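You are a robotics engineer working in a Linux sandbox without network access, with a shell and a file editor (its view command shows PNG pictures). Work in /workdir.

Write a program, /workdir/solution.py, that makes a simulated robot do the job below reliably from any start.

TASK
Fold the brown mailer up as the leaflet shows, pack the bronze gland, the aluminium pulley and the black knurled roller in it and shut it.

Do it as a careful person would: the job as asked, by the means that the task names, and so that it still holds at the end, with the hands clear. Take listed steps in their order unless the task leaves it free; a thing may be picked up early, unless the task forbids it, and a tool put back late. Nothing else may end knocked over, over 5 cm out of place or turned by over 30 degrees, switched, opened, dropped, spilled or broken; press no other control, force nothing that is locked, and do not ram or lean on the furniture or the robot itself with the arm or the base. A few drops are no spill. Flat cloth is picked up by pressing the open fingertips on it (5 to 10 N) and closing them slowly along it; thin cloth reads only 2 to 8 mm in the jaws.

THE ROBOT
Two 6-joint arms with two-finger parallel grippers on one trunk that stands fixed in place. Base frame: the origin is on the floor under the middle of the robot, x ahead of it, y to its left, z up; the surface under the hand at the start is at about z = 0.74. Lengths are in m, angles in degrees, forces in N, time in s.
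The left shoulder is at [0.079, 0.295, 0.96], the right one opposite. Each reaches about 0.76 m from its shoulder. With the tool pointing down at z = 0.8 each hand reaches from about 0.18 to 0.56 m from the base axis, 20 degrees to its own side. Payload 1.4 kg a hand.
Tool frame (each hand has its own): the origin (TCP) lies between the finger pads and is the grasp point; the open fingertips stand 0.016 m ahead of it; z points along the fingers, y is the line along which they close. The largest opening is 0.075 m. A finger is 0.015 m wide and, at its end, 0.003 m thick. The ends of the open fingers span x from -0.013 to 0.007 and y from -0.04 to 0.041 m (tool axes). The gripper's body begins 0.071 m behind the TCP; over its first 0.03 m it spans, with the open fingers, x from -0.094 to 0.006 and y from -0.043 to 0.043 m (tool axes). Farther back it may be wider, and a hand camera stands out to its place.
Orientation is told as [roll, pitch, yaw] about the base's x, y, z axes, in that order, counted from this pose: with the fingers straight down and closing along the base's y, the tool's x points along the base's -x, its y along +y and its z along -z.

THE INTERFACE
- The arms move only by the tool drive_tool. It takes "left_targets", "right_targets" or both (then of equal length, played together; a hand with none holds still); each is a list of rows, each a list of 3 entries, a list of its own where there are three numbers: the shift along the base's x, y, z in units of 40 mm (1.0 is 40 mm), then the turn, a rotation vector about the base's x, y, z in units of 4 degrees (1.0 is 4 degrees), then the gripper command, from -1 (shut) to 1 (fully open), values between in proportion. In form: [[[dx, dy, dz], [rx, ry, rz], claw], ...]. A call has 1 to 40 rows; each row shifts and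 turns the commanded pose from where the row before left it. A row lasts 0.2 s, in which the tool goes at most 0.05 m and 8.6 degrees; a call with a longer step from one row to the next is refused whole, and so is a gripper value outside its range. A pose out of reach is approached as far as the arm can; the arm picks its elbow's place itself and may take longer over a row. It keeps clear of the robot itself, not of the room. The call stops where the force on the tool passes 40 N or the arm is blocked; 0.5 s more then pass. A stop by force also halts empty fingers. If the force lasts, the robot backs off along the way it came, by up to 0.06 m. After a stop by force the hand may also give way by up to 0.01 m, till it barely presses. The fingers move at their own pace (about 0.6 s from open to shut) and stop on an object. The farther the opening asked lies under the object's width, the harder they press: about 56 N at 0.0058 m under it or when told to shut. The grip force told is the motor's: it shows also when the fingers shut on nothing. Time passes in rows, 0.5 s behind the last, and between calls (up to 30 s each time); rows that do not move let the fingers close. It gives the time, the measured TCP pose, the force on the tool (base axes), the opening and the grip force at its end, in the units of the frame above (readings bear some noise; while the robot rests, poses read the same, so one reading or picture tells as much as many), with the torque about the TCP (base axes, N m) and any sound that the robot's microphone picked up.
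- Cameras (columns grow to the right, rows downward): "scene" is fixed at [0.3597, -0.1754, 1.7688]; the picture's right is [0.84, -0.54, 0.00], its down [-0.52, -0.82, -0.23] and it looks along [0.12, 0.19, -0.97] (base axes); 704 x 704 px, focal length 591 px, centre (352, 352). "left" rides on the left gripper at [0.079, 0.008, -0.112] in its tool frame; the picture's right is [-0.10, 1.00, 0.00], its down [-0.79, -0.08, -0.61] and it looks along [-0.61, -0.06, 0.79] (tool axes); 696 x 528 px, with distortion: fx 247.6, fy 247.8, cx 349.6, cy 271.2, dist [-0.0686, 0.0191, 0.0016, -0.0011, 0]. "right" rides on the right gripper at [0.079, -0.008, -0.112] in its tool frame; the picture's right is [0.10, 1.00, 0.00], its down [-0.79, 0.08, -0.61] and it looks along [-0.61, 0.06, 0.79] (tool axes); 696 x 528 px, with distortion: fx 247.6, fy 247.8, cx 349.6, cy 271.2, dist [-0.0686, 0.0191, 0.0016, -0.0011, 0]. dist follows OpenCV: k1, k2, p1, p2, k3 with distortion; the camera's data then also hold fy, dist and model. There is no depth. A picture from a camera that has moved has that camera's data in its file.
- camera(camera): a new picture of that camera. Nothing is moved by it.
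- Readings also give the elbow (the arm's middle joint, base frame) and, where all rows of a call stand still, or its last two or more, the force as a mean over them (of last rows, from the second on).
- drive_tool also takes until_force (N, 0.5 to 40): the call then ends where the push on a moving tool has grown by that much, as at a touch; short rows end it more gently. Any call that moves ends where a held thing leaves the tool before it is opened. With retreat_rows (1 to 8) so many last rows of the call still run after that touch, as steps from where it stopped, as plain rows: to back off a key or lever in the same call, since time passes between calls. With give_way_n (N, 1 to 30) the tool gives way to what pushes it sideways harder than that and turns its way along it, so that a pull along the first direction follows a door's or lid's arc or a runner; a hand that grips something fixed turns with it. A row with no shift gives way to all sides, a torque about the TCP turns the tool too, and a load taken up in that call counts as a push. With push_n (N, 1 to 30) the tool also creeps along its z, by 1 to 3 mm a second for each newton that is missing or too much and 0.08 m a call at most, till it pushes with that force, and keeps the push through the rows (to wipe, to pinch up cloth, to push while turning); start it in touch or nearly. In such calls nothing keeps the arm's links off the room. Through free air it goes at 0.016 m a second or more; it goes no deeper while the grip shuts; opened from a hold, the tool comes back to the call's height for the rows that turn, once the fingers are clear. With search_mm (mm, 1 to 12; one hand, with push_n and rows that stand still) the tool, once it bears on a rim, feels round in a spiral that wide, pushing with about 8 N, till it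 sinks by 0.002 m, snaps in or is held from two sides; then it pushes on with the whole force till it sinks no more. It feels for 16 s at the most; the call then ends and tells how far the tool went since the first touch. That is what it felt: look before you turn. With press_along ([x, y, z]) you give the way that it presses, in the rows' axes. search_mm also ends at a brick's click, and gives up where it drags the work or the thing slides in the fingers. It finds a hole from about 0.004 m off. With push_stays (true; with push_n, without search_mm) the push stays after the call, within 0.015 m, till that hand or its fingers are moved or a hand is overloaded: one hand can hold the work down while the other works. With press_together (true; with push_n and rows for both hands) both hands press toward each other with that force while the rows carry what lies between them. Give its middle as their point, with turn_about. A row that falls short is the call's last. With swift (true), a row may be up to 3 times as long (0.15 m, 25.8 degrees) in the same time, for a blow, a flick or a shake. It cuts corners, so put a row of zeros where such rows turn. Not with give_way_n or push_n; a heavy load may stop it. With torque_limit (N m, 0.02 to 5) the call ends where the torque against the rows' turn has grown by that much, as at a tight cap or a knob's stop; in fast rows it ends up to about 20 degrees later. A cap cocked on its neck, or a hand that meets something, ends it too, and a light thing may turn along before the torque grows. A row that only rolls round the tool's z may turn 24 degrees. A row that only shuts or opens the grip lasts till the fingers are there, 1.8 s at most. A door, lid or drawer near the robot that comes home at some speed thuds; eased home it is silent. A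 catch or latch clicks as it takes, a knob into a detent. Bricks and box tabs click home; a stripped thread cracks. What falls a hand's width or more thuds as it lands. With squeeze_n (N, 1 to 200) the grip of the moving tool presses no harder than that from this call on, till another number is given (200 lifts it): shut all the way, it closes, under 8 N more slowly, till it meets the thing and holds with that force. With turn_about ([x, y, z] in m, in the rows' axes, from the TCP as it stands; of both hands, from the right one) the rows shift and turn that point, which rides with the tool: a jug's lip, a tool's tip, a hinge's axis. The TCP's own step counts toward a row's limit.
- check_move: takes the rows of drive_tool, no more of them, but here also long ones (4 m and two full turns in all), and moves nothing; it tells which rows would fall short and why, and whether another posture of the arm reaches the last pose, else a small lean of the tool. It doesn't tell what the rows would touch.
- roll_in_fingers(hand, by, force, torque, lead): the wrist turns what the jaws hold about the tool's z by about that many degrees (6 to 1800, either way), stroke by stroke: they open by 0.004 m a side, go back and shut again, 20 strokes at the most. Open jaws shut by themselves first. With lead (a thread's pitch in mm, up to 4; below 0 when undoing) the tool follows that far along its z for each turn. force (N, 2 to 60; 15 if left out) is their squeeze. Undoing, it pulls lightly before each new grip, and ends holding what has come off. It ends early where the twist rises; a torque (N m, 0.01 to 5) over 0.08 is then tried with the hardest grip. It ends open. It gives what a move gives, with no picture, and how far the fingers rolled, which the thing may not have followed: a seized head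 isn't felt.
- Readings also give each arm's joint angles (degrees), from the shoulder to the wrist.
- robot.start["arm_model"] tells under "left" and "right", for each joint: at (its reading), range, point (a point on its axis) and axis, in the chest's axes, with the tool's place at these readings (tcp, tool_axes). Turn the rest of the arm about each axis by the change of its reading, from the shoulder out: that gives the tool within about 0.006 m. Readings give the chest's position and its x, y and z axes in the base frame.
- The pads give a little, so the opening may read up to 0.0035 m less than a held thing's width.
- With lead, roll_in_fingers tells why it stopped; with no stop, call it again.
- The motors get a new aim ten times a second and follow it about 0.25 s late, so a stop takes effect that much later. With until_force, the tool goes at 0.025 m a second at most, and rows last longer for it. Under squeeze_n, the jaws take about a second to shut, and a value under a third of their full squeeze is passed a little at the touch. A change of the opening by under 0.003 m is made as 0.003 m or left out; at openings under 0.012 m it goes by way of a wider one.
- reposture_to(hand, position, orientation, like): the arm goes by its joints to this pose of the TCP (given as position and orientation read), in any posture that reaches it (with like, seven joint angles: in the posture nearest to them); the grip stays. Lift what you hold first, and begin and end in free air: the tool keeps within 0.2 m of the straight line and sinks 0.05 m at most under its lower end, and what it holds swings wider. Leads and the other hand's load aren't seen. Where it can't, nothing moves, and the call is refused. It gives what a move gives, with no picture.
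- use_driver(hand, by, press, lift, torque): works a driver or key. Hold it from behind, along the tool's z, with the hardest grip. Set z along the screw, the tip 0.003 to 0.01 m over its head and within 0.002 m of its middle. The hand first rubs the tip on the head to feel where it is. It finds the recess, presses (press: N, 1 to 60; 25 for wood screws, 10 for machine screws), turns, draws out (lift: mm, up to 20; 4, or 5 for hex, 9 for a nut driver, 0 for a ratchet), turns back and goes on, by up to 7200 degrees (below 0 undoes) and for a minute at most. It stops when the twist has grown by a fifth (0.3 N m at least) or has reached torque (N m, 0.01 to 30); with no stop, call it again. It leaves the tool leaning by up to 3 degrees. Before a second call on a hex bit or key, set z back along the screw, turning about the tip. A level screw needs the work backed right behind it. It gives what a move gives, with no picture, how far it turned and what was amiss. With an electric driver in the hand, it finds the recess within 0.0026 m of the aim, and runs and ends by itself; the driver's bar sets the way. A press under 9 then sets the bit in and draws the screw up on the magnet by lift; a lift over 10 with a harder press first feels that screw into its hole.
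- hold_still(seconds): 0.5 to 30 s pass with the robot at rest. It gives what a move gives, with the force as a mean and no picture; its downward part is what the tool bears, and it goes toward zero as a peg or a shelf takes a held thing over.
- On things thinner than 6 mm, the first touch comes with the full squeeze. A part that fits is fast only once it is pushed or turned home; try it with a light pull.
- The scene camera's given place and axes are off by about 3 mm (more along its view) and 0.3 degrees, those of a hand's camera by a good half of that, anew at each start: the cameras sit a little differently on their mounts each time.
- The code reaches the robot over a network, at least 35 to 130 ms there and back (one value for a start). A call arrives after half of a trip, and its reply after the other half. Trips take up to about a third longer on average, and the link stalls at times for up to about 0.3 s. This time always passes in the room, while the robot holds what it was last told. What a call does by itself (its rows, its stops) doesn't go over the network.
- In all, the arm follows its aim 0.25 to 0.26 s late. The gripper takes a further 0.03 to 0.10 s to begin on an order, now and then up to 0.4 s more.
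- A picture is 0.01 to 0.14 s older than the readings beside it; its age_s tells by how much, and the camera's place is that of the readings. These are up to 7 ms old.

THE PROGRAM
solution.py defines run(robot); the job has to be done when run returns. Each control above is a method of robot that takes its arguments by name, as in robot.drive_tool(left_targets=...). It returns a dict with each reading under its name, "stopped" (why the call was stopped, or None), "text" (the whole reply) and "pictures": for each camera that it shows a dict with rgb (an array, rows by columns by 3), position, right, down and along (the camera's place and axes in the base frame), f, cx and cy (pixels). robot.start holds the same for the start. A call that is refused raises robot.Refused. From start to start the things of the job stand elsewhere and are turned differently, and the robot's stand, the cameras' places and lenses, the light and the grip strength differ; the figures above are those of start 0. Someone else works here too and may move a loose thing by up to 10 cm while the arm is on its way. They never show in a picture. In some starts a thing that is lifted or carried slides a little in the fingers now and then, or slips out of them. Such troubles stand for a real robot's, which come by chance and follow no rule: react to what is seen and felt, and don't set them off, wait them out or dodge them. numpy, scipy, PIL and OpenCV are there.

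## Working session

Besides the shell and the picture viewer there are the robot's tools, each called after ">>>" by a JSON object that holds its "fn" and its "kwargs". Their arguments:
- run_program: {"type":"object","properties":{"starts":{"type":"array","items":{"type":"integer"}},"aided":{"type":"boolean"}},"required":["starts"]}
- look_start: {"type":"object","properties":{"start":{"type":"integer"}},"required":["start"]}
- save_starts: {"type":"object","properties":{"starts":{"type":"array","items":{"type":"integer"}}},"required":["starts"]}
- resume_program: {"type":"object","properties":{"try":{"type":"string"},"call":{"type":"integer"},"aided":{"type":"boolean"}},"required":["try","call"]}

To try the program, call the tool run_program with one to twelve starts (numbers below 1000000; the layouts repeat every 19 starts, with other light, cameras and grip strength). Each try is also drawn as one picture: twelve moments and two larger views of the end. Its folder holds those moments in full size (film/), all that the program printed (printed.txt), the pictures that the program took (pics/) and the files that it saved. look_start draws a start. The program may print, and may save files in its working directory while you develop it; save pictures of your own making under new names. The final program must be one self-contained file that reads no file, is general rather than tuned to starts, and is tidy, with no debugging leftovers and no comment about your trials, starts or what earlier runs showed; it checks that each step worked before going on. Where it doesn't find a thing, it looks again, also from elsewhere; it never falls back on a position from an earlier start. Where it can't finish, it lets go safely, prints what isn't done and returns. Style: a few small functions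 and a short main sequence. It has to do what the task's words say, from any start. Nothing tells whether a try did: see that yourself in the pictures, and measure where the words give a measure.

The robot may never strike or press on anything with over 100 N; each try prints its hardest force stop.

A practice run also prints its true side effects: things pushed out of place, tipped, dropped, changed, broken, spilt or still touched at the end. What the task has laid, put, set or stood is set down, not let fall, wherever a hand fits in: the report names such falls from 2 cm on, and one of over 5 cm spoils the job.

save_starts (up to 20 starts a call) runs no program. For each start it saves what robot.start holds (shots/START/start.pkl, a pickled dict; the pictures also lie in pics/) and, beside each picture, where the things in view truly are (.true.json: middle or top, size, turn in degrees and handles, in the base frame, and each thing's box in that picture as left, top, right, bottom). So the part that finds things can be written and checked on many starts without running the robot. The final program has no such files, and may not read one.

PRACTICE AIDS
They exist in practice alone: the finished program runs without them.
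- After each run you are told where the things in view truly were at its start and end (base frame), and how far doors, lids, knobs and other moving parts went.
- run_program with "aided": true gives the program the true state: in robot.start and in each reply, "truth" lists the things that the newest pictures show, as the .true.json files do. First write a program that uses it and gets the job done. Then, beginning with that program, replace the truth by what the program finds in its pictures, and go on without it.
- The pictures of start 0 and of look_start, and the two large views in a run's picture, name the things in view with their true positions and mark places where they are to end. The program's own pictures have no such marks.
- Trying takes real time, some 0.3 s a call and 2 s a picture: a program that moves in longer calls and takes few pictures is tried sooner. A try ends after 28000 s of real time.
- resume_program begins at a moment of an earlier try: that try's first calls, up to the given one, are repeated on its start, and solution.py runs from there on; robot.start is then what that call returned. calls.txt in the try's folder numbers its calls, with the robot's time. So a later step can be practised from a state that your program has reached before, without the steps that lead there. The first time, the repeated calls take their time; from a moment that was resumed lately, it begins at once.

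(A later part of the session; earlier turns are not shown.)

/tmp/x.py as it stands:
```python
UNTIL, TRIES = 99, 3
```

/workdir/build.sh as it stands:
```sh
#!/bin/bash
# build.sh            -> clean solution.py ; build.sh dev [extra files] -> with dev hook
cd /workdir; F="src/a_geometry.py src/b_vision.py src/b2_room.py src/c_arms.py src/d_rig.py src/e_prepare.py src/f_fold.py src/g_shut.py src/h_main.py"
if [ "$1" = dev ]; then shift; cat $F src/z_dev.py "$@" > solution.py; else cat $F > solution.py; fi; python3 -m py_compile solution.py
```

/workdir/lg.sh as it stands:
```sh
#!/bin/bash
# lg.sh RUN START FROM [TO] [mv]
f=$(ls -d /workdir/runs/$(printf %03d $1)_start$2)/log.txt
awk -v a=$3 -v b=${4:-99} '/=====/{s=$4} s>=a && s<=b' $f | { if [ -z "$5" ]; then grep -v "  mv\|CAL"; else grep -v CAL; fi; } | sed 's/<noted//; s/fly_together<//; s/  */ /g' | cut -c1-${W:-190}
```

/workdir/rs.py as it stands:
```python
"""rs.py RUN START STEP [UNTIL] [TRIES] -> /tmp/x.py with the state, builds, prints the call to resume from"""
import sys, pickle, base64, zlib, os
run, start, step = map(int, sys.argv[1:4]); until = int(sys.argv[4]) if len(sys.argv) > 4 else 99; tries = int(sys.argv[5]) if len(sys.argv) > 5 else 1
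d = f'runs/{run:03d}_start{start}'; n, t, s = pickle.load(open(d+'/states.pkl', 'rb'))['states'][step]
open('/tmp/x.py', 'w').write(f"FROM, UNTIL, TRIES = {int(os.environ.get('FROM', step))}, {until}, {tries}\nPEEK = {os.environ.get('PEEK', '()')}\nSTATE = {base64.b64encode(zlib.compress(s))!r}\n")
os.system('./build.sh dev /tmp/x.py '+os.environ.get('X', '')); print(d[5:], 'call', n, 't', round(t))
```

```bash
cd /workdir && cat src/a_geometry.py src/b_vision.py src/z_dev.py
```

```text
"""Fold the brown mailer, pack the three parts in it and shut it.

Lengths are in mm, angles in degrees and forces in N. The mailer's frame has its origin on the table
under the middle of the floor, X along its length, Y toward the lid and Z up. A side is LEFT or RIGHT,
of the robot and of the mailer alike.
"""
import re
from collections import namedtuple
from contextlib import suppress

import cv2
import numpy as np
from numpy import interp
from scipy import ndimage
from scipy.optimize import least_squares
from scipy.spatial import ConvexHull
from scipy.spatial.transform import Rotation

LEFT, RIGHT = -1, 1
SIDES = {LEFT: "left", RIGHT: "right"}
TABLE_Z = 740.0
CARD = 3.0
TIP = 16.0
TOOL_DOWN = np.diag([-1.0, 1.0, -1.0])


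class Failed(Exception):
    """A step did not work and could not be put right."""


def require(condition, trouble):
    if not condition:
        raise Failed(trouble)


# ---------------------------------------------------------------- geometry

def vec(*numbers):
    return np.array(numbers, float)


def up(height):
    return vec(0, 0, height)


def unit(vectors):
    return vectors / (np.linalg.norm(vectors, axis=-1, keepdims=True) + 1e-9)


def length(vector):
    return float(np.linalg.norm(vector))


def wrap(angle):
    return (angle + 180) % 360 - 180


def turn(axis, degrees=1.0):
    axis = np.eye(3)["xyz".index(axis)] if isinstance(axis, str) else np.asarray(axis, float)
    return cv2.Rodrigues(np.radians(axis * degrees))[0]


def turn_between(start, end):
    return Rotation.from_matrix(end[:3, :3] @ start[:3, :3].T).as_rotvec(degrees=True)


def pose(position=(0, 0, 0), axes=np.eye(3)):
    matrix = np.eye(4)
    matrix[:3, :3], matrix[:3, 3] = axes, position
    return matrix


def on_table(x, y, yaw=0.0):
    return pose((x, y, TABLE_Z), turn("z", yaw))


def place(matrix, points):
    return np.asarray(points, float) @ matrix[:3, :3].T + matrix[:3, 3]


def about(point, axes):
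    return pose(np.asarray(point, float) - axes @ np.asarray(point, float), axes)


def nudged(matrix, change):
    """A pose shifted by change[:3] and turned in place by the rotation vector change[3:]."""
    return pose(matrix[:3, 3] + change[:3], turn(change[3:]) @ matrix[:3, :3])


def difference(start, end):
    return np.r_[end[:3, 3] - start[:3, 3], turn_between(start, end)]


def solid(corners, margin=0.0):
    """The convex hull of some points as twelve planes."""
    planes = np.unique(ConvexHull(corners).equations.round(3) + 0.0, axis=0) - [0, 0, 0, margin]
    return np.resize(planes, (12, 4))


def meets(eye, points, solids, reach):
    """For each solid and point: does the ray from the eye, up to `reach` times as far as the point, meet it?"""
    height = (solids @ np.append(eye, 1))[..., None]
    slope = solids[..., :3] @ (points - eye).T + 1e-9
    crossing = -height / slope
    enter = np.where(slope < 0, crossing, 0).max(1)
    leave = np.where(slope > 0, crossing, np.inf).min(1)
    return np.maximum(enter, 0) < np.minimum(leave, reach)


# ---------------------------------------------------------------- the mailer's shape

Panel = namedtuple("Panel", "parent hinge axis outline")


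def die_cut():
    """The panels by name, with their creases and outlines as they lie flat."""
    def mirrored(*half):
        return list(half) + [(-x, y) for x, y in half[::-1]]

    panels = {
        "floor": Panel(None, (0, 0), (0, 0), mirrored((98.3, -54), (98.3, 54))),
        "front": Panel("floor", (0, -54), (-1, 0), mirrored((95, -120), (95, -54))),
        "back": Panel("floor", (0, 54), (1, 0), mirrored((95, 54), (95, 120))),
        "lid": Panel("back", (0, 120), (1, 0), mirrored((87, 120), (87, 224.5))),
        "flap": Panel("lid", (0, 224.5), (1, 0), mirrored((82.5, 224.5), (82.5, 264), (78, 277), (65, 284))),
    }
    ear = [(95, 57), (141, 57), (145, 61), (145, 102), (121, 116), (95, 118)]
    paired = {
        "outer": ("floor", [(98.3, -55), (164.3, -55), (164.3, 55), (98.3, 55)]),
        "top": ("outer", [(164.3, -51), (171, -51), (171, 51), (164.3, 51)]),
        "inner": ("top", [(171, -51), (235.5, -48.3), (235.5, 48.3), (171, 51)]),
        "back ear": ("back", ear),
        "front ear": ("front", [(x, -y) for x, y in ear[::-1]]),
        "wing": ("lid", [(87, 122), (99, 124), (110, 129), (122, 138), (133, 151), (144, 167), (144, 198), (87, 218)]),
    }
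    for side, word in SIDES.items():
        for name, (parent, outline) in paired.items():
            parent = f"{word} {parent}" if parent in paired else parent
            corners = [(side * x, y) for x, y in outline][::side]
            panels[f"{word} {name}"] = Panel(parent, (side * outline[0][0], 0), (0, -side), corners)
    return panels


def lineage(name):
    return [name] + lineage(PANELS[name].parent) if name else []


def depth_in_card(x, y):
    """How far a point of the flat mailer is inside a panel; less than zero if it is off the card."""
    return max(cv2.pointPolygonTest(np.float32(panel.outline), (x, y), True) for panel in PANELS.values())


def panel_edges(spacing=4.0):
    """Points along the panels' outlines: panel number, place, outward direction, and whether on a crease."""
    rows = []
    for number, panel in enumerate(PANELS.values()):
        ring = np.array(panel.outline, float)
        for start, end in zip(ring, np.roll(ring, -1, 0)):
            outward = unit(end - start)[::-1] * [1, -1]
            count = max(1, int(np.linalg.norm(end - start) / spacing))
            for x, y in np.linspace(start, end, 2 * count + 1)[1::2]:
                crease = depth_in_card(*((x, y) + 0.5 * outward)) > 0
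                thumb_notch, tab = abs(x) < 14 and y < -119, abs(x) > 235 and 16 < abs(y) < 41
                if not thumb_notch and not tab:
                    rows.append((number, x, y, 0, *outward, 0, crease))
    rows = np.array(rows)
    return rows[:, 0].astype(int), rows[:, 1:4], rows[:, 4:7], rows[:, 7] > 0


PANELS = die_cut()
CREASES = list(PANELS)[1:]
CARRIES = np.array([[crease in lineage(name) for crease in CREASES] for name in PANELS])
PANEL_SOLIDS = np.array([solid([(x, y, z * CARD / 2) for x, y in p.outline for z in (-1, 1)]) for p in PANELS.values()])
EDGE_PANEL, EDGE_POINT, EDGE_OUTWARD, EDGE_IS_CREASE = panel_edges()


def panel_poses(mailer):
    """The pose of each panel's flat coordinates. A mailer is a dict of x, y, yaw and its creases' angles."""
    poses = {None: frame_of(mailer) @ pose(up(CARD / 2))}
    for name, panel in PANELS.items():
        poses[name] = poses[panel.parent] @ about((*panel.hinge, 0), turn((*panel.axis, 0), mailer.get(name, 0)))
    return np.array([poses[name] for name in PANELS])


def on_panel(name, point, *angles):
    """A point of a panel, given as it lies flat, with the creases from there to the floor at some angles."""
    for crease, angle in zip(lineage(name), angles):
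        point = place(about((*PANELS[crease].hinge, 0), turn((*PANELS[crease].axis, 0), angle)), point)
    return point + up(CARD / 2)


def outline(mailer):
    poses = panel_poses(mailer)[EDGE_PANEL]
    return (poses[:, :3, :3] @ EDGE_POINT[..., None])[..., 0] + poses[:, :3, 3]


def frame_of(mailer):
    return on_table(mailer["x"], mailer["y"], mailer["yaw"])


def flat_mailer(x=0.0, y=0.0, yaw=0.0):
    return {"x": x, "y": y, "yaw": yaw, **dict.fromkeys(CREASES, 0.0)}


# ---------------------------------------------------------------- pictures

def blur(image, width):
    return cv2.GaussianBlur(image, (0, 0), width)


def sample(image, pixels):
    """The image's values at an array of pixels; zero outside of it."""
    flat = pixels.reshape(-1, pixels.shape[-2], 2).astype(np.float32)
    return cv2.remap(image, flat, None, cv2.INTER_LINEAR).reshape(pixels.shape[:-1] + image.shape[2:])


def table_colour(picture):
    """The colour of the green table top in a picture that shows much of it."""
    pixels = blur(np.float32(picture["rgb"]), 2)[::4, ::4].reshape(-1, 3)
    pixels = pixels[pixels[:, 1] > 45]
    hue = pixels / pixels[:, 1:2]
    table = hue.sum(1) + hue[:, 0] < np.percentile(hue.sum(1) + hue[:, 0], 15)
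    for _ in range(4):
        table = np.linalg.norm(hue - np.median(hue[table], 0), axis=1) < 0.05
    return np.median(hue[table], 0) * np.median(pixels[table, 1])


def camera_pose(picture):
    axes = Rotation.from_matrix(np.array([picture[key] for key in ("right", "down", "along")]).T).as_matrix()
    return pose(1000 * np.array(picture["position"]), axes)


class View:
    """A picture in units of the table's colour, its camera's pose and how unsure that is, and what may hide things."""

    def __init__(self, picture, table, camera, slack, hiding):
        self.given, self.pose, self.slack, self.hiding = camera, camera, np.repeat(slack, 3), np.array(hiding)
        self.reported = camera_pose(picture)
        self.focal = vec(picture["f"], picture.get("fy", picture["f"]))
        self.centre = vec(picture["cx"], picture["cy"]) - 0.5
        self.lens = picture.get("dist", np.zeros(5))
        self.colour = np.float32(picture["rgb"] / table)
        red, green, blue = np.moveaxis(self.colour, 2, 0)
        self.shades = blur(np.dstack([(red + green) / 2, red - (green + 2 * blue) / 3]), 0.7)
        soft = blur(self.shades, 1.5)
        self.brown = np.clip((soft[..., 1] / (soft[..., 0] + 0.05) - 0.1) / 0.18, 0, 1)

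    def project(self, points):
        local = place(np.linalg.inv(self.pose), points)
        x, y = (np.clip(local[..., i] / np.maximum(local[..., 2], 1), -2, 2) for i in (0, 1))
        k1, k2, p1, p2, _ = self.lens
        r = x * x + y * y
        gain = 1 + k1 * r + k2 * r * r
        bent = x * gain + 2 * p1 * x * y + p2 * (r + 2 * x * x), y * gain + p1 * (r + 2 * y * y) + 2 * p2 * x * y
        return np.stack(bent, -1) * self.focal + self.centre

    def shows(self, points):
        inside = (np.abs(self.project(points) - self.centre) < self.centre - 12).all(-1)
        return inside & ~meets(self.pose[:3, 3], points, self.hiding, 1).any(0)


# ---------------------------------------------------------------- matching the mailer's shape to pictures

EDGE_BLOOM = 0.4
Edges = namedtuple("Edges", "panel point pull pixel normal width outer")


def visible_edges(view, mailer, chosen=True):
    """The panel edges that the view should show.

    For each: its panel, point, pixels moved per mm, pixel, outward normal in the picture, the width of the
    cut face behind it, and whether it is part of the mailer's silhouette.
    """
    poses, eye = panel_poses(mailer), view.pose[:3, 3]
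    chosen = np.flatnonzero(np.ones(len(EDGE_PANEL), bool) & chosen)
    panel = EDGE_PANEL[chosen]
    axes, origin = poses[panel, :3, :3], poses[panel, :3, 3]
    middle, outward = (axes @ EDGE_POINT[chosen, :, None])[..., 0] + origin, (axes @ EDGE_OUTWARD[chosen, :, None])[..., 0]
    face = axes[..., 2] * np.sign(((eye - middle) * axes[..., 2]).sum(1, keepdims=True))
    point = middle + face * CARD / 2
    across = unit(np.cross(np.cross(face, outward), point - eye))
    across *= np.sign((across * outward).sum(1, keepdims=True))
    pixel = view.project(point)
    normal = unit(view.project(point + np.cross(face, outward)) - pixel)[:, ::-1] * [1, -1]
    scale = ((view.project(point + across) - pixel) * normal).sum(1)
    normal, scale = normal * np.sign(scale)[:, None], np.abs(scale)
    width = np.maximum(-CARD * (face * across).sum(1), 0)
    solids = PANEL_SOLIDS @ np.linalg.inv(poses)
    others = np.arange(len(PANELS))[:, None] != panel
    hidden = (meets(eye, point, solids, 1 - 2.5 / np.linalg.norm(point - eye, axis=1)) & others).any(0)
    outer = ~(meets(eye, point + across * (width[:, None] + 3.5), solids, 9) & others).any(0)
    keep = view.shows(point) & ~hidden & (outer | ~EDGE_IS_CREASE[chosen]) & (scale > 0.1)
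    return Edges(*(array[keep] for array in (panel, point, across * scale[:, None], pixel, normal, width * scale, outer)))


def edge_evidence(view, edges, offsets, span=1.0):
    """How much the picture looks like each edge, at some offsets along its normal."""
    def step(at):
        pixels = [edges.pixel[:, None] + (at + side * span)[..., None] * edges.normal[:, None] for side in (-1, 1)]
        inside, outside = (sample(view.shades, p) for p in pixels)
        light, brown = np.moveaxis((inside - outside) / (inside[..., :1] + outside[..., :1] + 0.3), 2, 0)
        return np.where(edges.outer[:, None], np.maximum(3 * brown + 0.3 * np.abs(light), 0), np.abs(light))

    at = offsets + np.zeros((len(edges.pixel), 1))
    return step(at) + 0.5 * step(at + edges.width[:, None])


def agreement(views, mailer, chosen=True, leeway=2.0):
    """Edges found less edges missed, and the share found."""
    found = [np.zeros(0)]
    for view in views:
        edges = visible_edges(view, mailer, chosen)
        if len(edges.pixel):
            strength = edge_evidence(view, edges, np.arange(-leeway, leeway + 0.1), 1.5).max(1)
            on_card = sample(view.brown, edges.pixel - 2.5 * edges.normal)
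            beside_card = sample(view.brown, edges.pixel + (edges.width[:, None] + 4) * edges.normal)
            found.append(np.clip(strength / 0.12, 0, 1) * (0.3 + 0.7 * on_card) * (1 - 0.5 * beside_card * edges.outer))
    found = np.concatenate(found)
    return (found - 0.4).sum(), found.sum() / (len(found) + 1)


def search_place(view, mailer, reach, yaws, grid=5.0):
    """The mailer moved to where its silhouette best fits the brown in the view."""
    brown, best = blur(view.brown, 2), (-np.inf, mailer)
    shifts = np.array([(x, y, 0) for x in np.arange(-reach, reach + 1, grid) for y in np.arange(-reach, reach + 1, grid)])
    for yaw in yaws:
        turned = {**mailer, "yaw": mailer["yaw"] + yaw}
        edges = visible_edges(view, turned, np.arange(len(EDGE_PANEL)) % 3 == 0)
        point, across = edges.point[edges.outer], unit(edges.pull[edges.outer])
        if len(point):
            inside, outside = (sample(brown, view.project(point + side * 7 * across + shifts[:, None])) for side in (-1, 1))
            score = (inside - outside).sum(1)
            x, y, _ = shifts[score.argmax()]
            best = max(best, (score.max(), {**turned, "x": turned["x"] + x, "y": turned["y"] + y}), key=lambda b: b[0])
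    return best[1]


def search_crease(views, mailer, name, spread):
    """The mailer with one crease at the angle that best fits the views."""
    chosen = CARRIES[EDGE_PANEL, CREASES.index(name)]
    step = 2.0 if name in ("back", "lid") else 3.0
    angles = np.arange(max(mailer[name] - 2.5 * spread, -90), min(mailer[name] + 2.5 * spread, 176), step)
    scores = [agreement(views, {**mailer, name: a}, chosen, 3)[0] - ((a - mailer[name]) / spread) ** 2 for a in angles]
    return {**mailer, name: angles[np.argmax(scores)]}


def mend(views, mailer, name, just_moved):
    """The mailer with one crease sought over its whole range, if the views plainly contradict its angle."""
    chosen = CARRIES[EDGE_PANEL, CREASES.index(name)]
    doubtful, least_gain, least_share = (0.65, 12, 0.68) if just_moved else (0.6, 20, 0.8)
    if 0.05 < agreement(views, mailer, chosen)[1] < doubtful:
        options = [mailer] + [{**mailer, name: angle} for angle in range(-44, 133, 4)]
        scores, shares = np.array([agreement(views, option, chosen, 3) for option in options]).T
        if scores.max() > scores[0] + least_gain and shares[scores.argmax()] > least_share:
            return options[scores.argmax()]
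    return mailer


def edge_motion(view, mailer, edges):
    """How far each edge moves in the picture with each of the mailer's numbers, and with the camera."""
    poses = panel_poses(mailer)[1:]
    hinges = np.array([place(p, (*PANELS[name].hinge, 0)) for p, name in zip(poses, CREASES)])
    axes = np.array([p[:3, :2] @ PANELS[name].axis for p, name in zip(poses, CREASES)])
    moment = np.radians(np.cross(edges.point[:, None] - hinges, edges.pull[:, None]))
    yaw = np.radians(np.cross(edges.point - (mailer["x"], mailer["y"], 0), edges.pull))[:, 2]
    camera = np.c_[edges.pull, np.radians(np.cross(edges.point - view.pose[:3, 3], edges.pull))]
    return np.c_[edges.pull[:, :2], yaw, (moment * axes).sum(2) * CARRIES[edges.panel]], -camera


def refine(views, mailer, spreads, reaches, expected=None, chosen=True):
    """Fit the mailer and the views' poses to the nearest edges. Returns the mailer and the fit's information."""
    names = list(mailer)
    prior = np.r_[[(expected or mailer)[name] for name in names], np.zeros(6 * len(views))]
    state = np.concatenate([list(mailer.values())] + [difference(view.given, view.pose) for view in views])
    belief = np.diag(np.concatenate([[spreads.get(name, 0.01) for name in names]] + [v.slack for v in views]) ** -2.0)
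    for reach in reaches:
        slopes, misses = [np.zeros((0, len(state)))], [np.zeros(0)]
        for number, view in enumerate(views):
            edges = visible_edges(view, mailer, chosen)
            if len(edges.pixel):
                offsets = np.linspace(-reach, reach, 25)
                evidence = edge_evidence(view, edges, offsets, max(1, reach / 6))
                peak = (evidence * np.exp(-0.5 * (offsets / reach) ** 2)).argmax(1)
                before, top, after = (evidence[np.arange(len(peak)), np.clip(peak + i, 0, 24)] for i in (-1, 0, 1))
                miss = offsets[peak] + reach / 24 * np.clip((before - after) / np.minimum(before - 2 * top + after, -1e-9), -1, 1)
                miss -= EDGE_BLOOM * edges.outer
                slope = np.zeros((len(peak), len(state)))
                own = len(names) + 6 * number
                slope[:, :len(names)], slope[:, own:own + 6] = edge_motion(view, mailer, edges)
                good = (top > 0.06) & (peak > 0) & (peak < 24)
                slopes.append(slope[good])
                misses.append(miss[good])
        slope, miss, change, scale = np.vstack(slopes), np.concatenate(misses), 0 * state, max(reach / 4, 0.7)
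        for _ in range(6):
            weight = 1 / (scale ** 2 + (miss - slope @ change) ** 2) / 4
            information = slope.T @ (weight[:, None] * slope)
            change = np.linalg.solve(information + belief, slope.T @ (weight * miss) + belief @ (prior - state))
        state += change
        mailer = dict(zip(names, state))
        for view, correction in zip(views, state[len(names):].reshape(-1, 6)):
            view.pose = nudged(view.given, correction)
    return mailer, information


def fit_mailer(views, mailer, spreads):
    """The mailer as the views show it, starting from what is expected and how unsure each number is."""
    expected, unsure = mailer, [name for name in CREASES if spreads[name] > 4]
    sure = ~CARRIES[:, [CREASES.index(name) for name in unsure]].any(1)[EDGE_PANEL]
    if spreads["x"] > 5:
        mailer = search_place(views[0], mailer, 2.5 * spreads["x"], spreads["yaw"] * np.linspace(-2, 2, 9), 4)
    mailer, _ = refine(views, mailer, spreads, (12, 6), expected, sure)
    for name in unsure:
        mailer = search_crease(views, mailer, name, spreads[name])
    mailer, _ = refine(views, mailer, spreads, (8, 5, 3, 2.5), expected)
    for name in (name for name in CREASES if spreads[name] > 1):
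        mended = mend(views, mailer, name, name in unsure)
        if mended is not mailer:
            expected = {**expected, name: mended[name]}
            mailer, _ = refine(views, mended, spreads, (6, 4, 2.5), expected)
    return mailer


# ---- dev hook
import pickle as _pk, time as _time, base64 as _b64, zlib as _zl, traceback as _tb
np.set_printoptions(precision=1, suppress=True, linewidth=220)
_LONG = {'front wall': 'front', 'back wall': 'back', 'lid': 'lid', 'tuck flap': 'flap'}
_SH = {'front': 'F', 'back': 'B', 'lid': 'Lid', 'flap': 'Fl'}
_S = dict(T={}, t=0, n=0, states={}, looks=[], seen=set())
STATE, FROM, UNTIL, TRIES, PEEK = None, 0, 99, 3, ()
def log(*a):
    with open('log.txt', 'a') as f: print(f"[{_S['n']} t{_S['t']:.0f}]", *a, _S.pop('peek', '') if a[0] in ('  mv', '  jaws') else '', file=f)
def _short(n): return _SH.get(n) or ''.join(w[0] for w in n.split())
def _truth():
    T = _S['T']
    if 'brown mailer' not in T: return None
    m = T['brown mailer']; o = dict(x=1000*m['centre'][0], y=1000*m['centre'][1], yaw=m['yaw'])
    for n, x in T.items():
        if 'now' in x and n in _S['seen']: w = n[13:]; o[_LONG.get(w, w.replace('outer wall', 'outer').replace('inner wall', 'inner').replace('wall top', 'top').replace('lid wing', 'wing'))] = x['now']
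    return o
def _where(k=2): return '<'.join(f.name for f in _tb.extract_stack()[::-1][k:k+2])
_call, _look, _jaws, _tog, _require, _fp, _cal, _agree = Rig.call, Rig.look, Rig.jaws, Rig.together, require, find_parts, Arm.calibrate, agreement
class _Spy:
    def __init__(s, robot): s._r = robot
    def __getattr__(s, k): return getattr(s._r, k)
    def camera(s, camera):
        r = s._r.camera(camera=camera); _S['n'] += 1; t = r.get('truth') or []
        for x in (t['things'] if isinstance(t, dict) else t): _S['T'][x['name']] = x; _S['seen'].add(x['name'])
        return r
def call(self, control, **a):
    r = _call(self, control, **a); _S['t'] = r['time']; _S['n'] += 1; _S['seen'] = set()
    ex = [l for l in r['text'].split('\n') if any(k in l for k in ('short by', 'heard', 'stopped in'))]
    if ex: log('  !!', *[e.split('as far as the arm can')[-1][:200] for e in ex])
    if r['stopped']: log('  STOP', *[(k, r[k]) for k in r if k.endswith(('ft_force', 'position', 'joint angles', 'opening')) and 'chest' not in k], r['stopped'])
    _S['r'] = r
    if _S.get('step') in PEEK:
        for c in ('scene', 'left', 'right'): self.robot.camera(camera=c)
        tr = _truth(); _S['peek'] = f" || {vec(tr['x'], tr['y'], tr['yaw'])} t{_S['T']['brown mailer']['tilt']} " + ' '.join(f"{_short(n)}={tr[n]:.0f}" for n in CREASES if abs(tr.get(n, 0)) > 3 and (n not in self.locked or 'top' in n or 'inner' in n))
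    return r
def agreement(*a, **k):
    _S['share'] = _agree(*a, **k); return _S['share']
def look(self, *a, **k):
    try: return _look(self, *a, **k)
    finally:
        m, tr = self.mailer, _truth(); p = lambda m: vec(m['x'], m['y'], wrap(m['yaw']))
        s = ' '.join(f"{_short(n)}={m[n]:.0f}" + (f"({tr[n]:.0f})" if tr and n in tr and abs(tr[n]-m[n]) > 1.5 else '') for n in CREASES if (abs(m[n]) > 3 and n not in self.locked) or tr and abs(tr.get(n, m[n])-m[n]) > 3)
        log('LOOK', _where(), p(m), (p(m)-p(tr)) if tr else '', f"tilt{_S['T']['brown mailer']['tilt']}" if tr and _S['T']['brown mailer']['tilt'] else '', f"sh{_S['share'][1]:.2f}", s)
        _S['looks'].append(dict(n=_S['n'], t=_S['t'], mailer=dict(m), truth=tr, args=(a, k), arms=_pk.dumps({s: {k: v for k, v in x.__dict__.items() if k != 'sightings'} for s, x in self.arms.items()})))
def jaws(self, side, opening, *a):
    o = _jaws(self, side, opening, *a); log('  jaws', SIDES[side][0], opening, '->', round(o, 1), _S['r'][SIDES[side]+'_grip_force']); return o
def together(self, paths, pace=10, frame=None, **k):
    r = _tog(self, paths, pace, frame, **k)
    log('  mv', _where(), *[f"{SIDES[s][0]} {p[-1].point} e{self.here(s, p[-1].at, frame).point-p[-1].point}" + (f" F{p[-1].force} a{turn_between(p[-1].axes, self.here(s, p[-1].at, frame).axes)}" if length(p[-1].force) else '') for s, p in paths.items()]); return r
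def require(c, trouble):
    if not c: log('FAILED', trouble)
    _require(c, trouble)
def find_parts(*a):
    f = _fp(*a); log('PARTS', _where(), *[f"{p.name[:5]} {v[:2]}" + (f" e{v[:2]-1000*vec(*_S['T'][p.name]['centre'][:2])}" if p.name in _S['T'] else '') for p, v in f.items()]); return f
def _calibrate(self, given, seen, info):
    before = difference(self.camera(given, self.angles, self.errors), seen); _cal(self, given, seen, info)
    log('CAL', self.name, len(self.sightings), before, difference(self.camera(given, self.angles, self.errors), seen), np.round(_S['share'], 2))
Rig.call, Rig.look, Rig.jaws, Rig.together, Arm.calibrate = call, look, jaws, together, _calibrate
def run(robot):
    robot = _Spy(robot)
    if STATE:
        rig = Rig.__new__(Rig); d, _S['n'] = _pk.loads(_zl.decompress(_b64.b64decode(STATE))); rig.__dict__.update(d); rig.robot = robot; rig.views = [None]
        rig.arms = {}
        for s, x in d['arms'].items(): rig.arms[s] = Arm.__new__(Arm); rig.arms[s].__dict__.update(x)
        rig.feet = {p: d['feet'][p.name] for p in PARTS if p.name in d['feet']}
        if d['room']: rig.room = Room.__new__(Room); rig.room.__dict__.update(d['room'])
    else: rig = Rig(robot)
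    for i, (name, step, *args) in list(enumerate(STEPS))[FROM:UNTIL+1]:
        d = {**rig.__dict__, 'robot': None, 'views': [], 'arms': {s: a.__dict__ for s, a in rig.arms.items()}, 'room': rig.room and rig.room.__dict__, 'feet': {p.name: f for p, f in rig.feet.items()}}
        _S['states'][i] = (_S['n'], _S['t'], _pk.dumps((d, _S['n']))); log('=====', i, name); _S['step'] = i
        def noted(rig, *args):
            try: step(rig, *args)
            except Failed as f: print(f"t{_S['t']:.0f} {i} {name}: {str(f)[:90]}"); log('EXC', f); raise
        try: trouble = attempt(rig, noted, *args, tries=TRIES)
        finally: _pk.dump(dict(states=_S['states'], looks=_S['looks']), open('states.pkl', 'wb'))
        if i == 1: log('ERRORS', *[a.errors for a in rig.arms.values()])
        if i == 5 and rig.room: log('ROOM edge', rig.room.near_edge, 'limit', rig.room.limits[[50, 80, 110, 140, 170]])
        if trouble: print('GAVE UP'); break
    else: print('ALL DONE')
    log('END'); print('t', round(_S['t']))
```

```bash
cd /workdir && for s in 332 333 334 335 336 337 338 339 340 341 342 343; do echo "$s $(./lg.sh 121 $s 20 20 | grep -c heard)"; done | tr '\n' ' '; echo; ./lg.sh 121 340 15 17 | cut -c1-200; PEEK="(20,)" python3 rs.py 121 340 20 20 3
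```

```text
332 0 333 0 334 0 335 0 336 0 337 0 338 0 339 0 340 0 341 0 342 0 343 0 
[441 t627] ===== 15 pack the bronze gland 
[445 t632] PARTS see_again<pick_up bronz [448. 474.] e[ 7. 11.] alumi [557. 442.] e[9. 9.] 
[449 t641] jaws l 0 -> 53.2 20.0 
[450 t642] jaws l 0 -> 52.8 49.8 
[459 t656] jaws l 61 -> 60.9 0.0 
[466 t663] LOOK seen_inside<pack [408.7 -0.5 -90.6] [ 7.7 7.5 -0.6] sh0.92 F=88 B=91 Fl=16 
[466 t663] PARTS seen_inside<pack 
[471 t674] PARTS seen_inside<pack bronz [421. 21.4] e[9. 4.4] 
[483 t690] LOOK seen_inside<pack [409.3 3.2 -90.7] [ 8.3 7.2 -0.7] sh0.90 F=88 B=91 Fl=16 
[483 t690] PARTS seen_inside<pack bronz [421.9 57. ] e[6.9 8. ] 
[483 t690] ===== 16 pack the aluminium pulley 
[487 t694] PARTS see_again<pick_up alumi [557. 444.] e[ 9. 11.] 
[491 t703] jaws l 0 -> 49.3 17.4 
[492 t704] jaws l 0 -> 49.0 50.7 
[500 t718] jaws l 57 -> 57.0 0.0 
[507 t725] LOOK seen_inside<pack [409.5 3.1 -90.7] [ 8.5 7.1 -0.7] sh0.92 F=88 B=91 Fl=16 
[507 t725] PARTS seen_inside<pack alumi [422.2 -20. ] e[7.2 8. ] bronz [422.1 57. ] e[7.1 8. ] 
[520 t741] LOOK seen_inside<pack [409.5 2.9 -90.6] [ 7.5 7.9 -0.6] sh0.90 F=88 B=91 Fl=16 
[520 t741] PARTS seen_inside<pack alumi [424. -42.3] e[7. 7.7] 
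[525 t753] PARTS seen_inside<pack alumi [424. -42.3] e[7. 7.7] bronz [424.2 54.7] e[9.2 5.7] 
[525 t753] ===== 17 pack the black knurled roller 
[529 t756] PARTS see_again<pick_up black [ 387. -438.] e[4. 8.] 
[532 t764] jaws r 0 -> 41.3 18.2 
[533 t765] jaws r 0 -> 40.9 50.4 
[542 t779] jaws r 49 -> 49.0 0.2 
[549 t785] LOOK seen_inside<pack [409.6 2.9 -90.7] [ 7.6 7.9 -0.7] sh0.90 F=88 B=91 Fl=16 
[549 t785] PARTS seen_inside<pack alumi [424.1 -42.2] e[7.1 7.8] black [392.6 1.1] e[7.6 8.1] bronz [422.2 56.8] e[7.2 7.8] 
121_start340 call 617 t 884
```

>>> {"fn": "resume_program", "kwargs": {"try": "121_start340", "call": 617, "aided": true}}

```text
start 340: the program ran to its end; ended at 936 s after 89 calls; force stops 0; side effects: none; picture: runs/122_start340/film.png
truly, at the start (base frame, m): brown mailer middle [0.396, 0.111, 0.741], turned -131.0 degrees; bronze gland middle [0.441, 0.463, 0.748], turned 0.0 degrees; brown mailer inside top [0.399, 0.109, 0.743], turned -131.0 degrees; aluminium pulley middle [0.311, 0.43, 0.748], turned -69.0 degrees; black knurled roller middle [0.507, -0.155, 0.748], turned -138.0 degrees; brown mailer left front ear middle [0.409, 0.257, 0.741], turned to -0.0 degrees (shut 90.0, open 0.0); brown mailer front wall middle [0.331, 0.168, 0.741], turned to 0.0 degrees (shut 90.0, open 0.0); brown mailer left outer wall middle [0.482, 0.211, 0.741], turned to -0.0 degrees (shut 90.0, open 0.0); brown mailer left wall top middle [0.506, 0.238, 0.741], turned to 0.0 degrees (shut 90.0, open 0.0); brown mailer right front ear middle [0.254, 0.078, 0.741], turned to -0.0 degrees (shut 90.0, open 0.0); brown mailer left inner wall middle [0.53, 0.265, 0.741], turned to 0.0 degrees (shut 90.0, open 0.0); brown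 mailer right lid wing middle [0.454, -0.086, 0.741], turned to 0.0 degrees (shut 90.0, open 0.0); brown mailer right inner wall middle [0.263, -0.043, 0.741], turned to 0.0 degrees (shut 90.0, open 0.0); brown mailer right back ear middle [0.383, -0.035, 0.741], turned to 0.0 degrees (shut 90.0, open 0.0); brown mailer right wall top middle [0.286, -0.016, 0.741], turned to 0.0 degrees (shut 90.0, open 0.0); brown mailer right outer wall middle [0.31, 0.012, 0.741], turned to -0.0 degrees (shut 90.0, open 0.0)
truly, at the end (base frame, m): black knurled roller middle [0.383, -0.006, 0.751], turned -153.0 degrees; brown mailer left wall top middle [0.402, 0.091, 0.808], turned to 89.5 degrees (shut 90.0, open 0.0); brown mailer right wall top middle [0.399, -0.099, 0.808], turned to 89.2 degrees (shut 90.0, open 0.0); brown mailer left outer wall middle [0.402, 0.095, 0.775], turned to 89.6 degrees (shut 90.0, open 0.0); brown mailer left lid wing middle [0.402, 0.08, 0.785], turned to 98.8 degrees (shut 90.0, open 0.0); brown mailer left inner wall middle [0.402, 0.088, 0.775], turned to 89.8 degrees (shut 90.0, open 0.0); brown mailer right outer wall middle [0.399, -0.102, 0.775], turned to 89.6 degrees (shut 90.0, open 0.0); brown mailer right lid wing middle [0.399, -0.089, 0.785], turned to 94.4 degrees (shut 90.0, open 0.0); brown mailer right inner wall middle [0.399, -0.095, 0.775], turned to 90.2 degrees (shut 90.0, open 0.0); brown mailer lid middle [0.401, -0.004, 0.809], turned to 87.3 degrees (shut 90.0, open 0.0); brown mailer tuck flap middle [0.349, -0.003, 0.781], turned to 92.3 degrees (shut 90.0, open 0.0); brown mailer front wall middle [0.346, -0.003, 0.774], turned to 89.2 degrees (shut 90.0, open 0.0); brown mailer back wall middle [0.454, -0.005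, 0.775], turned to 91.0 degrees (shut 90.0, open 0.0)
truly, parts that move: brown mailer left front ear turns from 90 (shut) to 0 (open) degrees: -0 at the start, -11.8 to 164.7 on the way, 89.9 at the end; brown mailer front wall turns from 90 (shut) to 0 (open) degrees: 0 at the start, 0 to 140.7 on the way, 89.2 at the end; brown mailer left outer wall turns from 90 (shut) to 0 (open) degrees: -0 at the start, -0 to 90.5 on the way, 89.6 at the end; brown mailer left wall top turns from 90 (shut) to 0 (open) degrees: 0 at the start, 0 to 98.8 on the way, 89.5 at the end; brown mailer right front ear turns from 90 (shut) to 0 (open) degrees: -0 at the start, -11.8 to 164.7 on the way, 89.5 at the end; brown mailer left inner wall turns from 90 (shut) to 0 (open) degrees: 0 at the start, 0 to 110.7 on the way, 89.8 at the end; brown mailer right lid wing turns from 90 (shut) to 0 (open) degrees: 0 at the start, 0 to 172 on the way, 94.4 at the end; brown mailer right inner wall turns from 90 (shut) to 0 (open) degrees: 0 at the start, 0 to 110.9 on the way, 90.2 at the end
ALL DONE
t 935
```

```bash
cd /workdir && cut -c1-260 runs/122_start340/log.txt; cat vw.py; ls runs/122_start340/pics | tail -20
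```

```text
[617 t0] ===== 20 shut the lid 
[621 t890]   mv fly_together<shut l [-15.   47.8 163.6] e[-0.   1.5 -2.5] r [180. -60. 150.] e[-1.3 -0.3  0. ]  || [400.  -3. -92.] t0 B=90 Lid=20 Fl=78 lt=90 li=90 lw=98 rt=89 rw=94
[625 t891]   mv move<sweep l [-15.   28.  160.2] e[ 0.5  1.1 -2.5] F[ 0.  -0.5 -0.2] a[-0.5 -0.6 -0. ]  || [400.  -3. -92.] t0 F=90 B=90 Lid=22 Fl=78 lt=90 li=90 lw=98 rt=89 rw=94
[629 t893]   mv move<sweep l [-15.3   6.9 146.8] e[ 1.1  3.2 -0.7] F[ 0.  -0.4 -0.4] a[ 0.3 -0.5  0.2]  || [400.  -3. -92.] t0 F=90 B=91 Lid=34 Fl=78 lt=90 li=90 lw=98 rt=89 ri=90 rw=94
[633 t894]   mv move<sweep l [-15.8  -8.4 128.8] e[1.8 4.1 3.5] F[ 0.  -0.6 -0.7] a[ 0.  -1.2  0.1]  || [400.  -3. -92.] t0 F=90 B=91 Lid=46 Fl=78 lt=90 li=90 lw=98 rt=89 ri=90 rw=94
[637 t895]   mv move<sweep l [-16.4  -7.8 128.4] e[1.7 1.7 1.3] F[ 0.  -1.2 -1.6] a[ 0.  -1.1 -0.2]  || [400.  -3. -92.] t0 F=90 B=91 Lid=48 Fl=78 lt=90 li=90 lw=98 rt=89 ri=90 rw=94
[644 t897] LOOK lower_lid<shut [407.3   3.9 -91.8] [7.3 6.9 0.2]  sh0.96 F=89 B=92 Lid=47 Fl=78 lw=99 rw=95 
[648 t900]   mv move<tuck_flap r [ 20.  -67.8 121.9] e[-0.8  0.1 -1.9]  || [400.  -3. -92.] t0 F=90 B=91 Lid=48 Fl=78 lt=90 li=90 lw=98 rt=89 rw=94
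[652 t902]   mv move<sweep r [ 20.  -61.2 111.4] e[-1.3 -1.7 -0.3] F[ 0.   0.6 -0.8] a[0.1 0.1 0. ]  || [400.  -3. -92.] t0 F=90 B=91 Lid=48 Fl=82 lt=90 li=90 lw=98 rt=89 ri=90 rw=94
[656 t903]   mv move<sweep r [ 20.8 -55.5 105.7] e[-0.1 -2.8 -1.3] F[ 0.   0.8 -0.8] a[-0.4 -0.2 -0.1]  || [400.  -3. -92.] t0 F=90 B=91 Lid=48 Fl=91 lt=90 li=90 lw=98 rt=89 ri=90 rw=94
[660 t904]   mv move<sweep r [ 20.4 -48.7 101.6] e[ 0.5 -3.4 -2.1] F[ 0.   1.1 -0.8] a[-0.6 -0.1 -0.1]  || [400.  -3. -92.] t0 F=90 B=91 Lid=48 Fl=100 lt=90 li=90 lw=98 rt=89 ri=90 rw=94
[664 t905]   mv move<sweep r [ 19.8 -41.6  98.7] e[ 0.8 -3.3 -2.4] F[ 0.   1.5 -0.7] a[-0.3 -0.4 -0.4]  || [400.  -3. -92.] t0 F=90 B=91 Lid=48 Fl=109 lt=90 li=90 lw=98 rt=89 ri=90 rw=94
[668 t906]   mv tuck_flap<shut r [ 20.  -44.6  89.1] e[0.  4.  1.5] F[0. 3. 0.] a[ 0.6 -0.2 -0.7] l [-15.  -10.9 122.8] e[0.3 0.3 1.7] F[ 0.  -1.2 -1.6] a[-0.7 -1.2 -0.1]  || [400.  -3. -92.] t0 F=90 B=91 Lid=51 Fl=115 lt=90 li=90 lw=98 rt=89 ri=90 rw=94
[672 t908]   mv move<tuck_flap l [-15.  -22.9 104.2] e[2.8 6.1 5.1] F[ 0.  -0.9 -2.3] a[ 0.6 -1.5 -0. ]  || [401.  -4. -91.] t0 F=90 B=91 Lid=62 Fl=114 lt=90 li=90 lw=98 rt=89 ri=90 rw=94
[676 t911]   mv fly_together<fly r [180. -60. 150.] e[-2.3 -2.  -0.6]  || [401.  -4. -91.] t0 F=90 B=91 Lid=63 Fl=106 lt=90 li=90 lw=98 rt=89 ri=90 rw=94
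[683 t912] LOOK tuck_flap<shut [408.    4.  -91.2] [ 7.   8.  -0.2]  sh0.89 F=91(90) B=93 Lid=51(63) Fl=103(106) lw=98 rw=95 
[687 t916]   mv move<shut l [-15.  -31.   70.5] e[-3.6 -1.3 -1.8] F[  0.  -0. -12.] a[-1.3  0.2  0.1]  || [401.  -4. -91.] t0 F=89 B=91 Lid=89 Fl=90 lt=90 li=90 lw=98 rt=89 ri=90 rw=94
[695 t925]   mv fly_together<fly l [-30.  -31.  130.5] e[ 1.6 -0.8 -5.3]  || [401.  -4. -91.] t0 F=89 B=91 Lid=87 Fl=92 lt=90 li=90 lw=99 rt=89 ri=90 rw=94
[699 t928]   mv fly_together<stand_by l [-235.  -20.  160.] e[ 1.7  0.1 -2.8] r [235. -20. 160.] e[-4.2 -0.6  0.2]  || [401.  -4. -91.] t0 F=89 B=91 Lid=87 Fl=92 lt=90 li=90 lw=99 rt=89 ri=90 rw=94
[706 t935] LOOK is_shut<shut [409.5   3.8 -91. ] [ 8.5  7.8 -0. ]  sh0.98 F=92(89) B=92 Lid=91(87) Fl=89(92) lw=98 rw=95 
[706 t935] END 
import sys,glob,os
from PIL import Image
d=glob.glob(f'/workdir/runs/{sys.argv[1]}_start{sys.argv[2]}')[0]
F=sorted((int(os.path.basename(f).split('_')[0]),f) for f in glob.glob(d+'/pics/*.png') if '/000_' not in f)
C=[int(l.split()[0]) for l in open(d+'/calls.txt') if 'camera' in l]
M={c:f for c,(j,f) in zip(C[::-1],F[::-1])}
rows=[int(a) for a in sys.argv[3:]]
im=Image.new('RGB',(500*3,380*len(rows)))
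for r,c in enumerate(rows):
  for k in range(3):
    f=M[c-2+k]; p=Image.open(f).convert('RGB')
    p=p.crop((160,240,460,468)).resize((500,380)) if 'scene' in f else p.crop((100,30,600,410))
    im.paste(p,(k*500,r*380))
im.save('/workdir/v/a.png')
750_right.json
750_right.png
752_scene.json
752_scene.png
753_left.json
753_left.png
754_right.json
754_right.png
756_scene.json
756_scene.png
757_left.json
757_left.png
758_right.json
758_right.png
759_scene.json
759_scene.png
760_left.json
760_left.png
761_right.json
761_right.png
```

```bash
cd /workdir && python3 - <<'E'
from PIL import Image
d='runs/122_start340/pics/'
im=Image.new('RGB',(1500,1000))
im.paste(Image.open(d+'759_scene.png').convert('RGB').crop((290,320,480,470)).resize((750,592),Image.LANCZOS),(0,0))
im.paste(Image.open(d+'760_left.png').convert('RGB').crop((160,100,350,250)).resize((750,592),Image.LANCZOS),(750,0))
im.paste(Image.open(d+'761_right.png').convert('RGB').crop((350,100,540,210)).resize((750,434),Image.LANCZOS),(0,592))
im.save('v/a.png')
E
ls runs/122_start340/film
```

```text
00_0s.png
01_77s.png
02_128s.png
03_260s.png
04_502s.png
05_769s.png
06_891s.png
07_900s.png
08_908s.png
09_923s.png
10_928s.png
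11_936s.png
```

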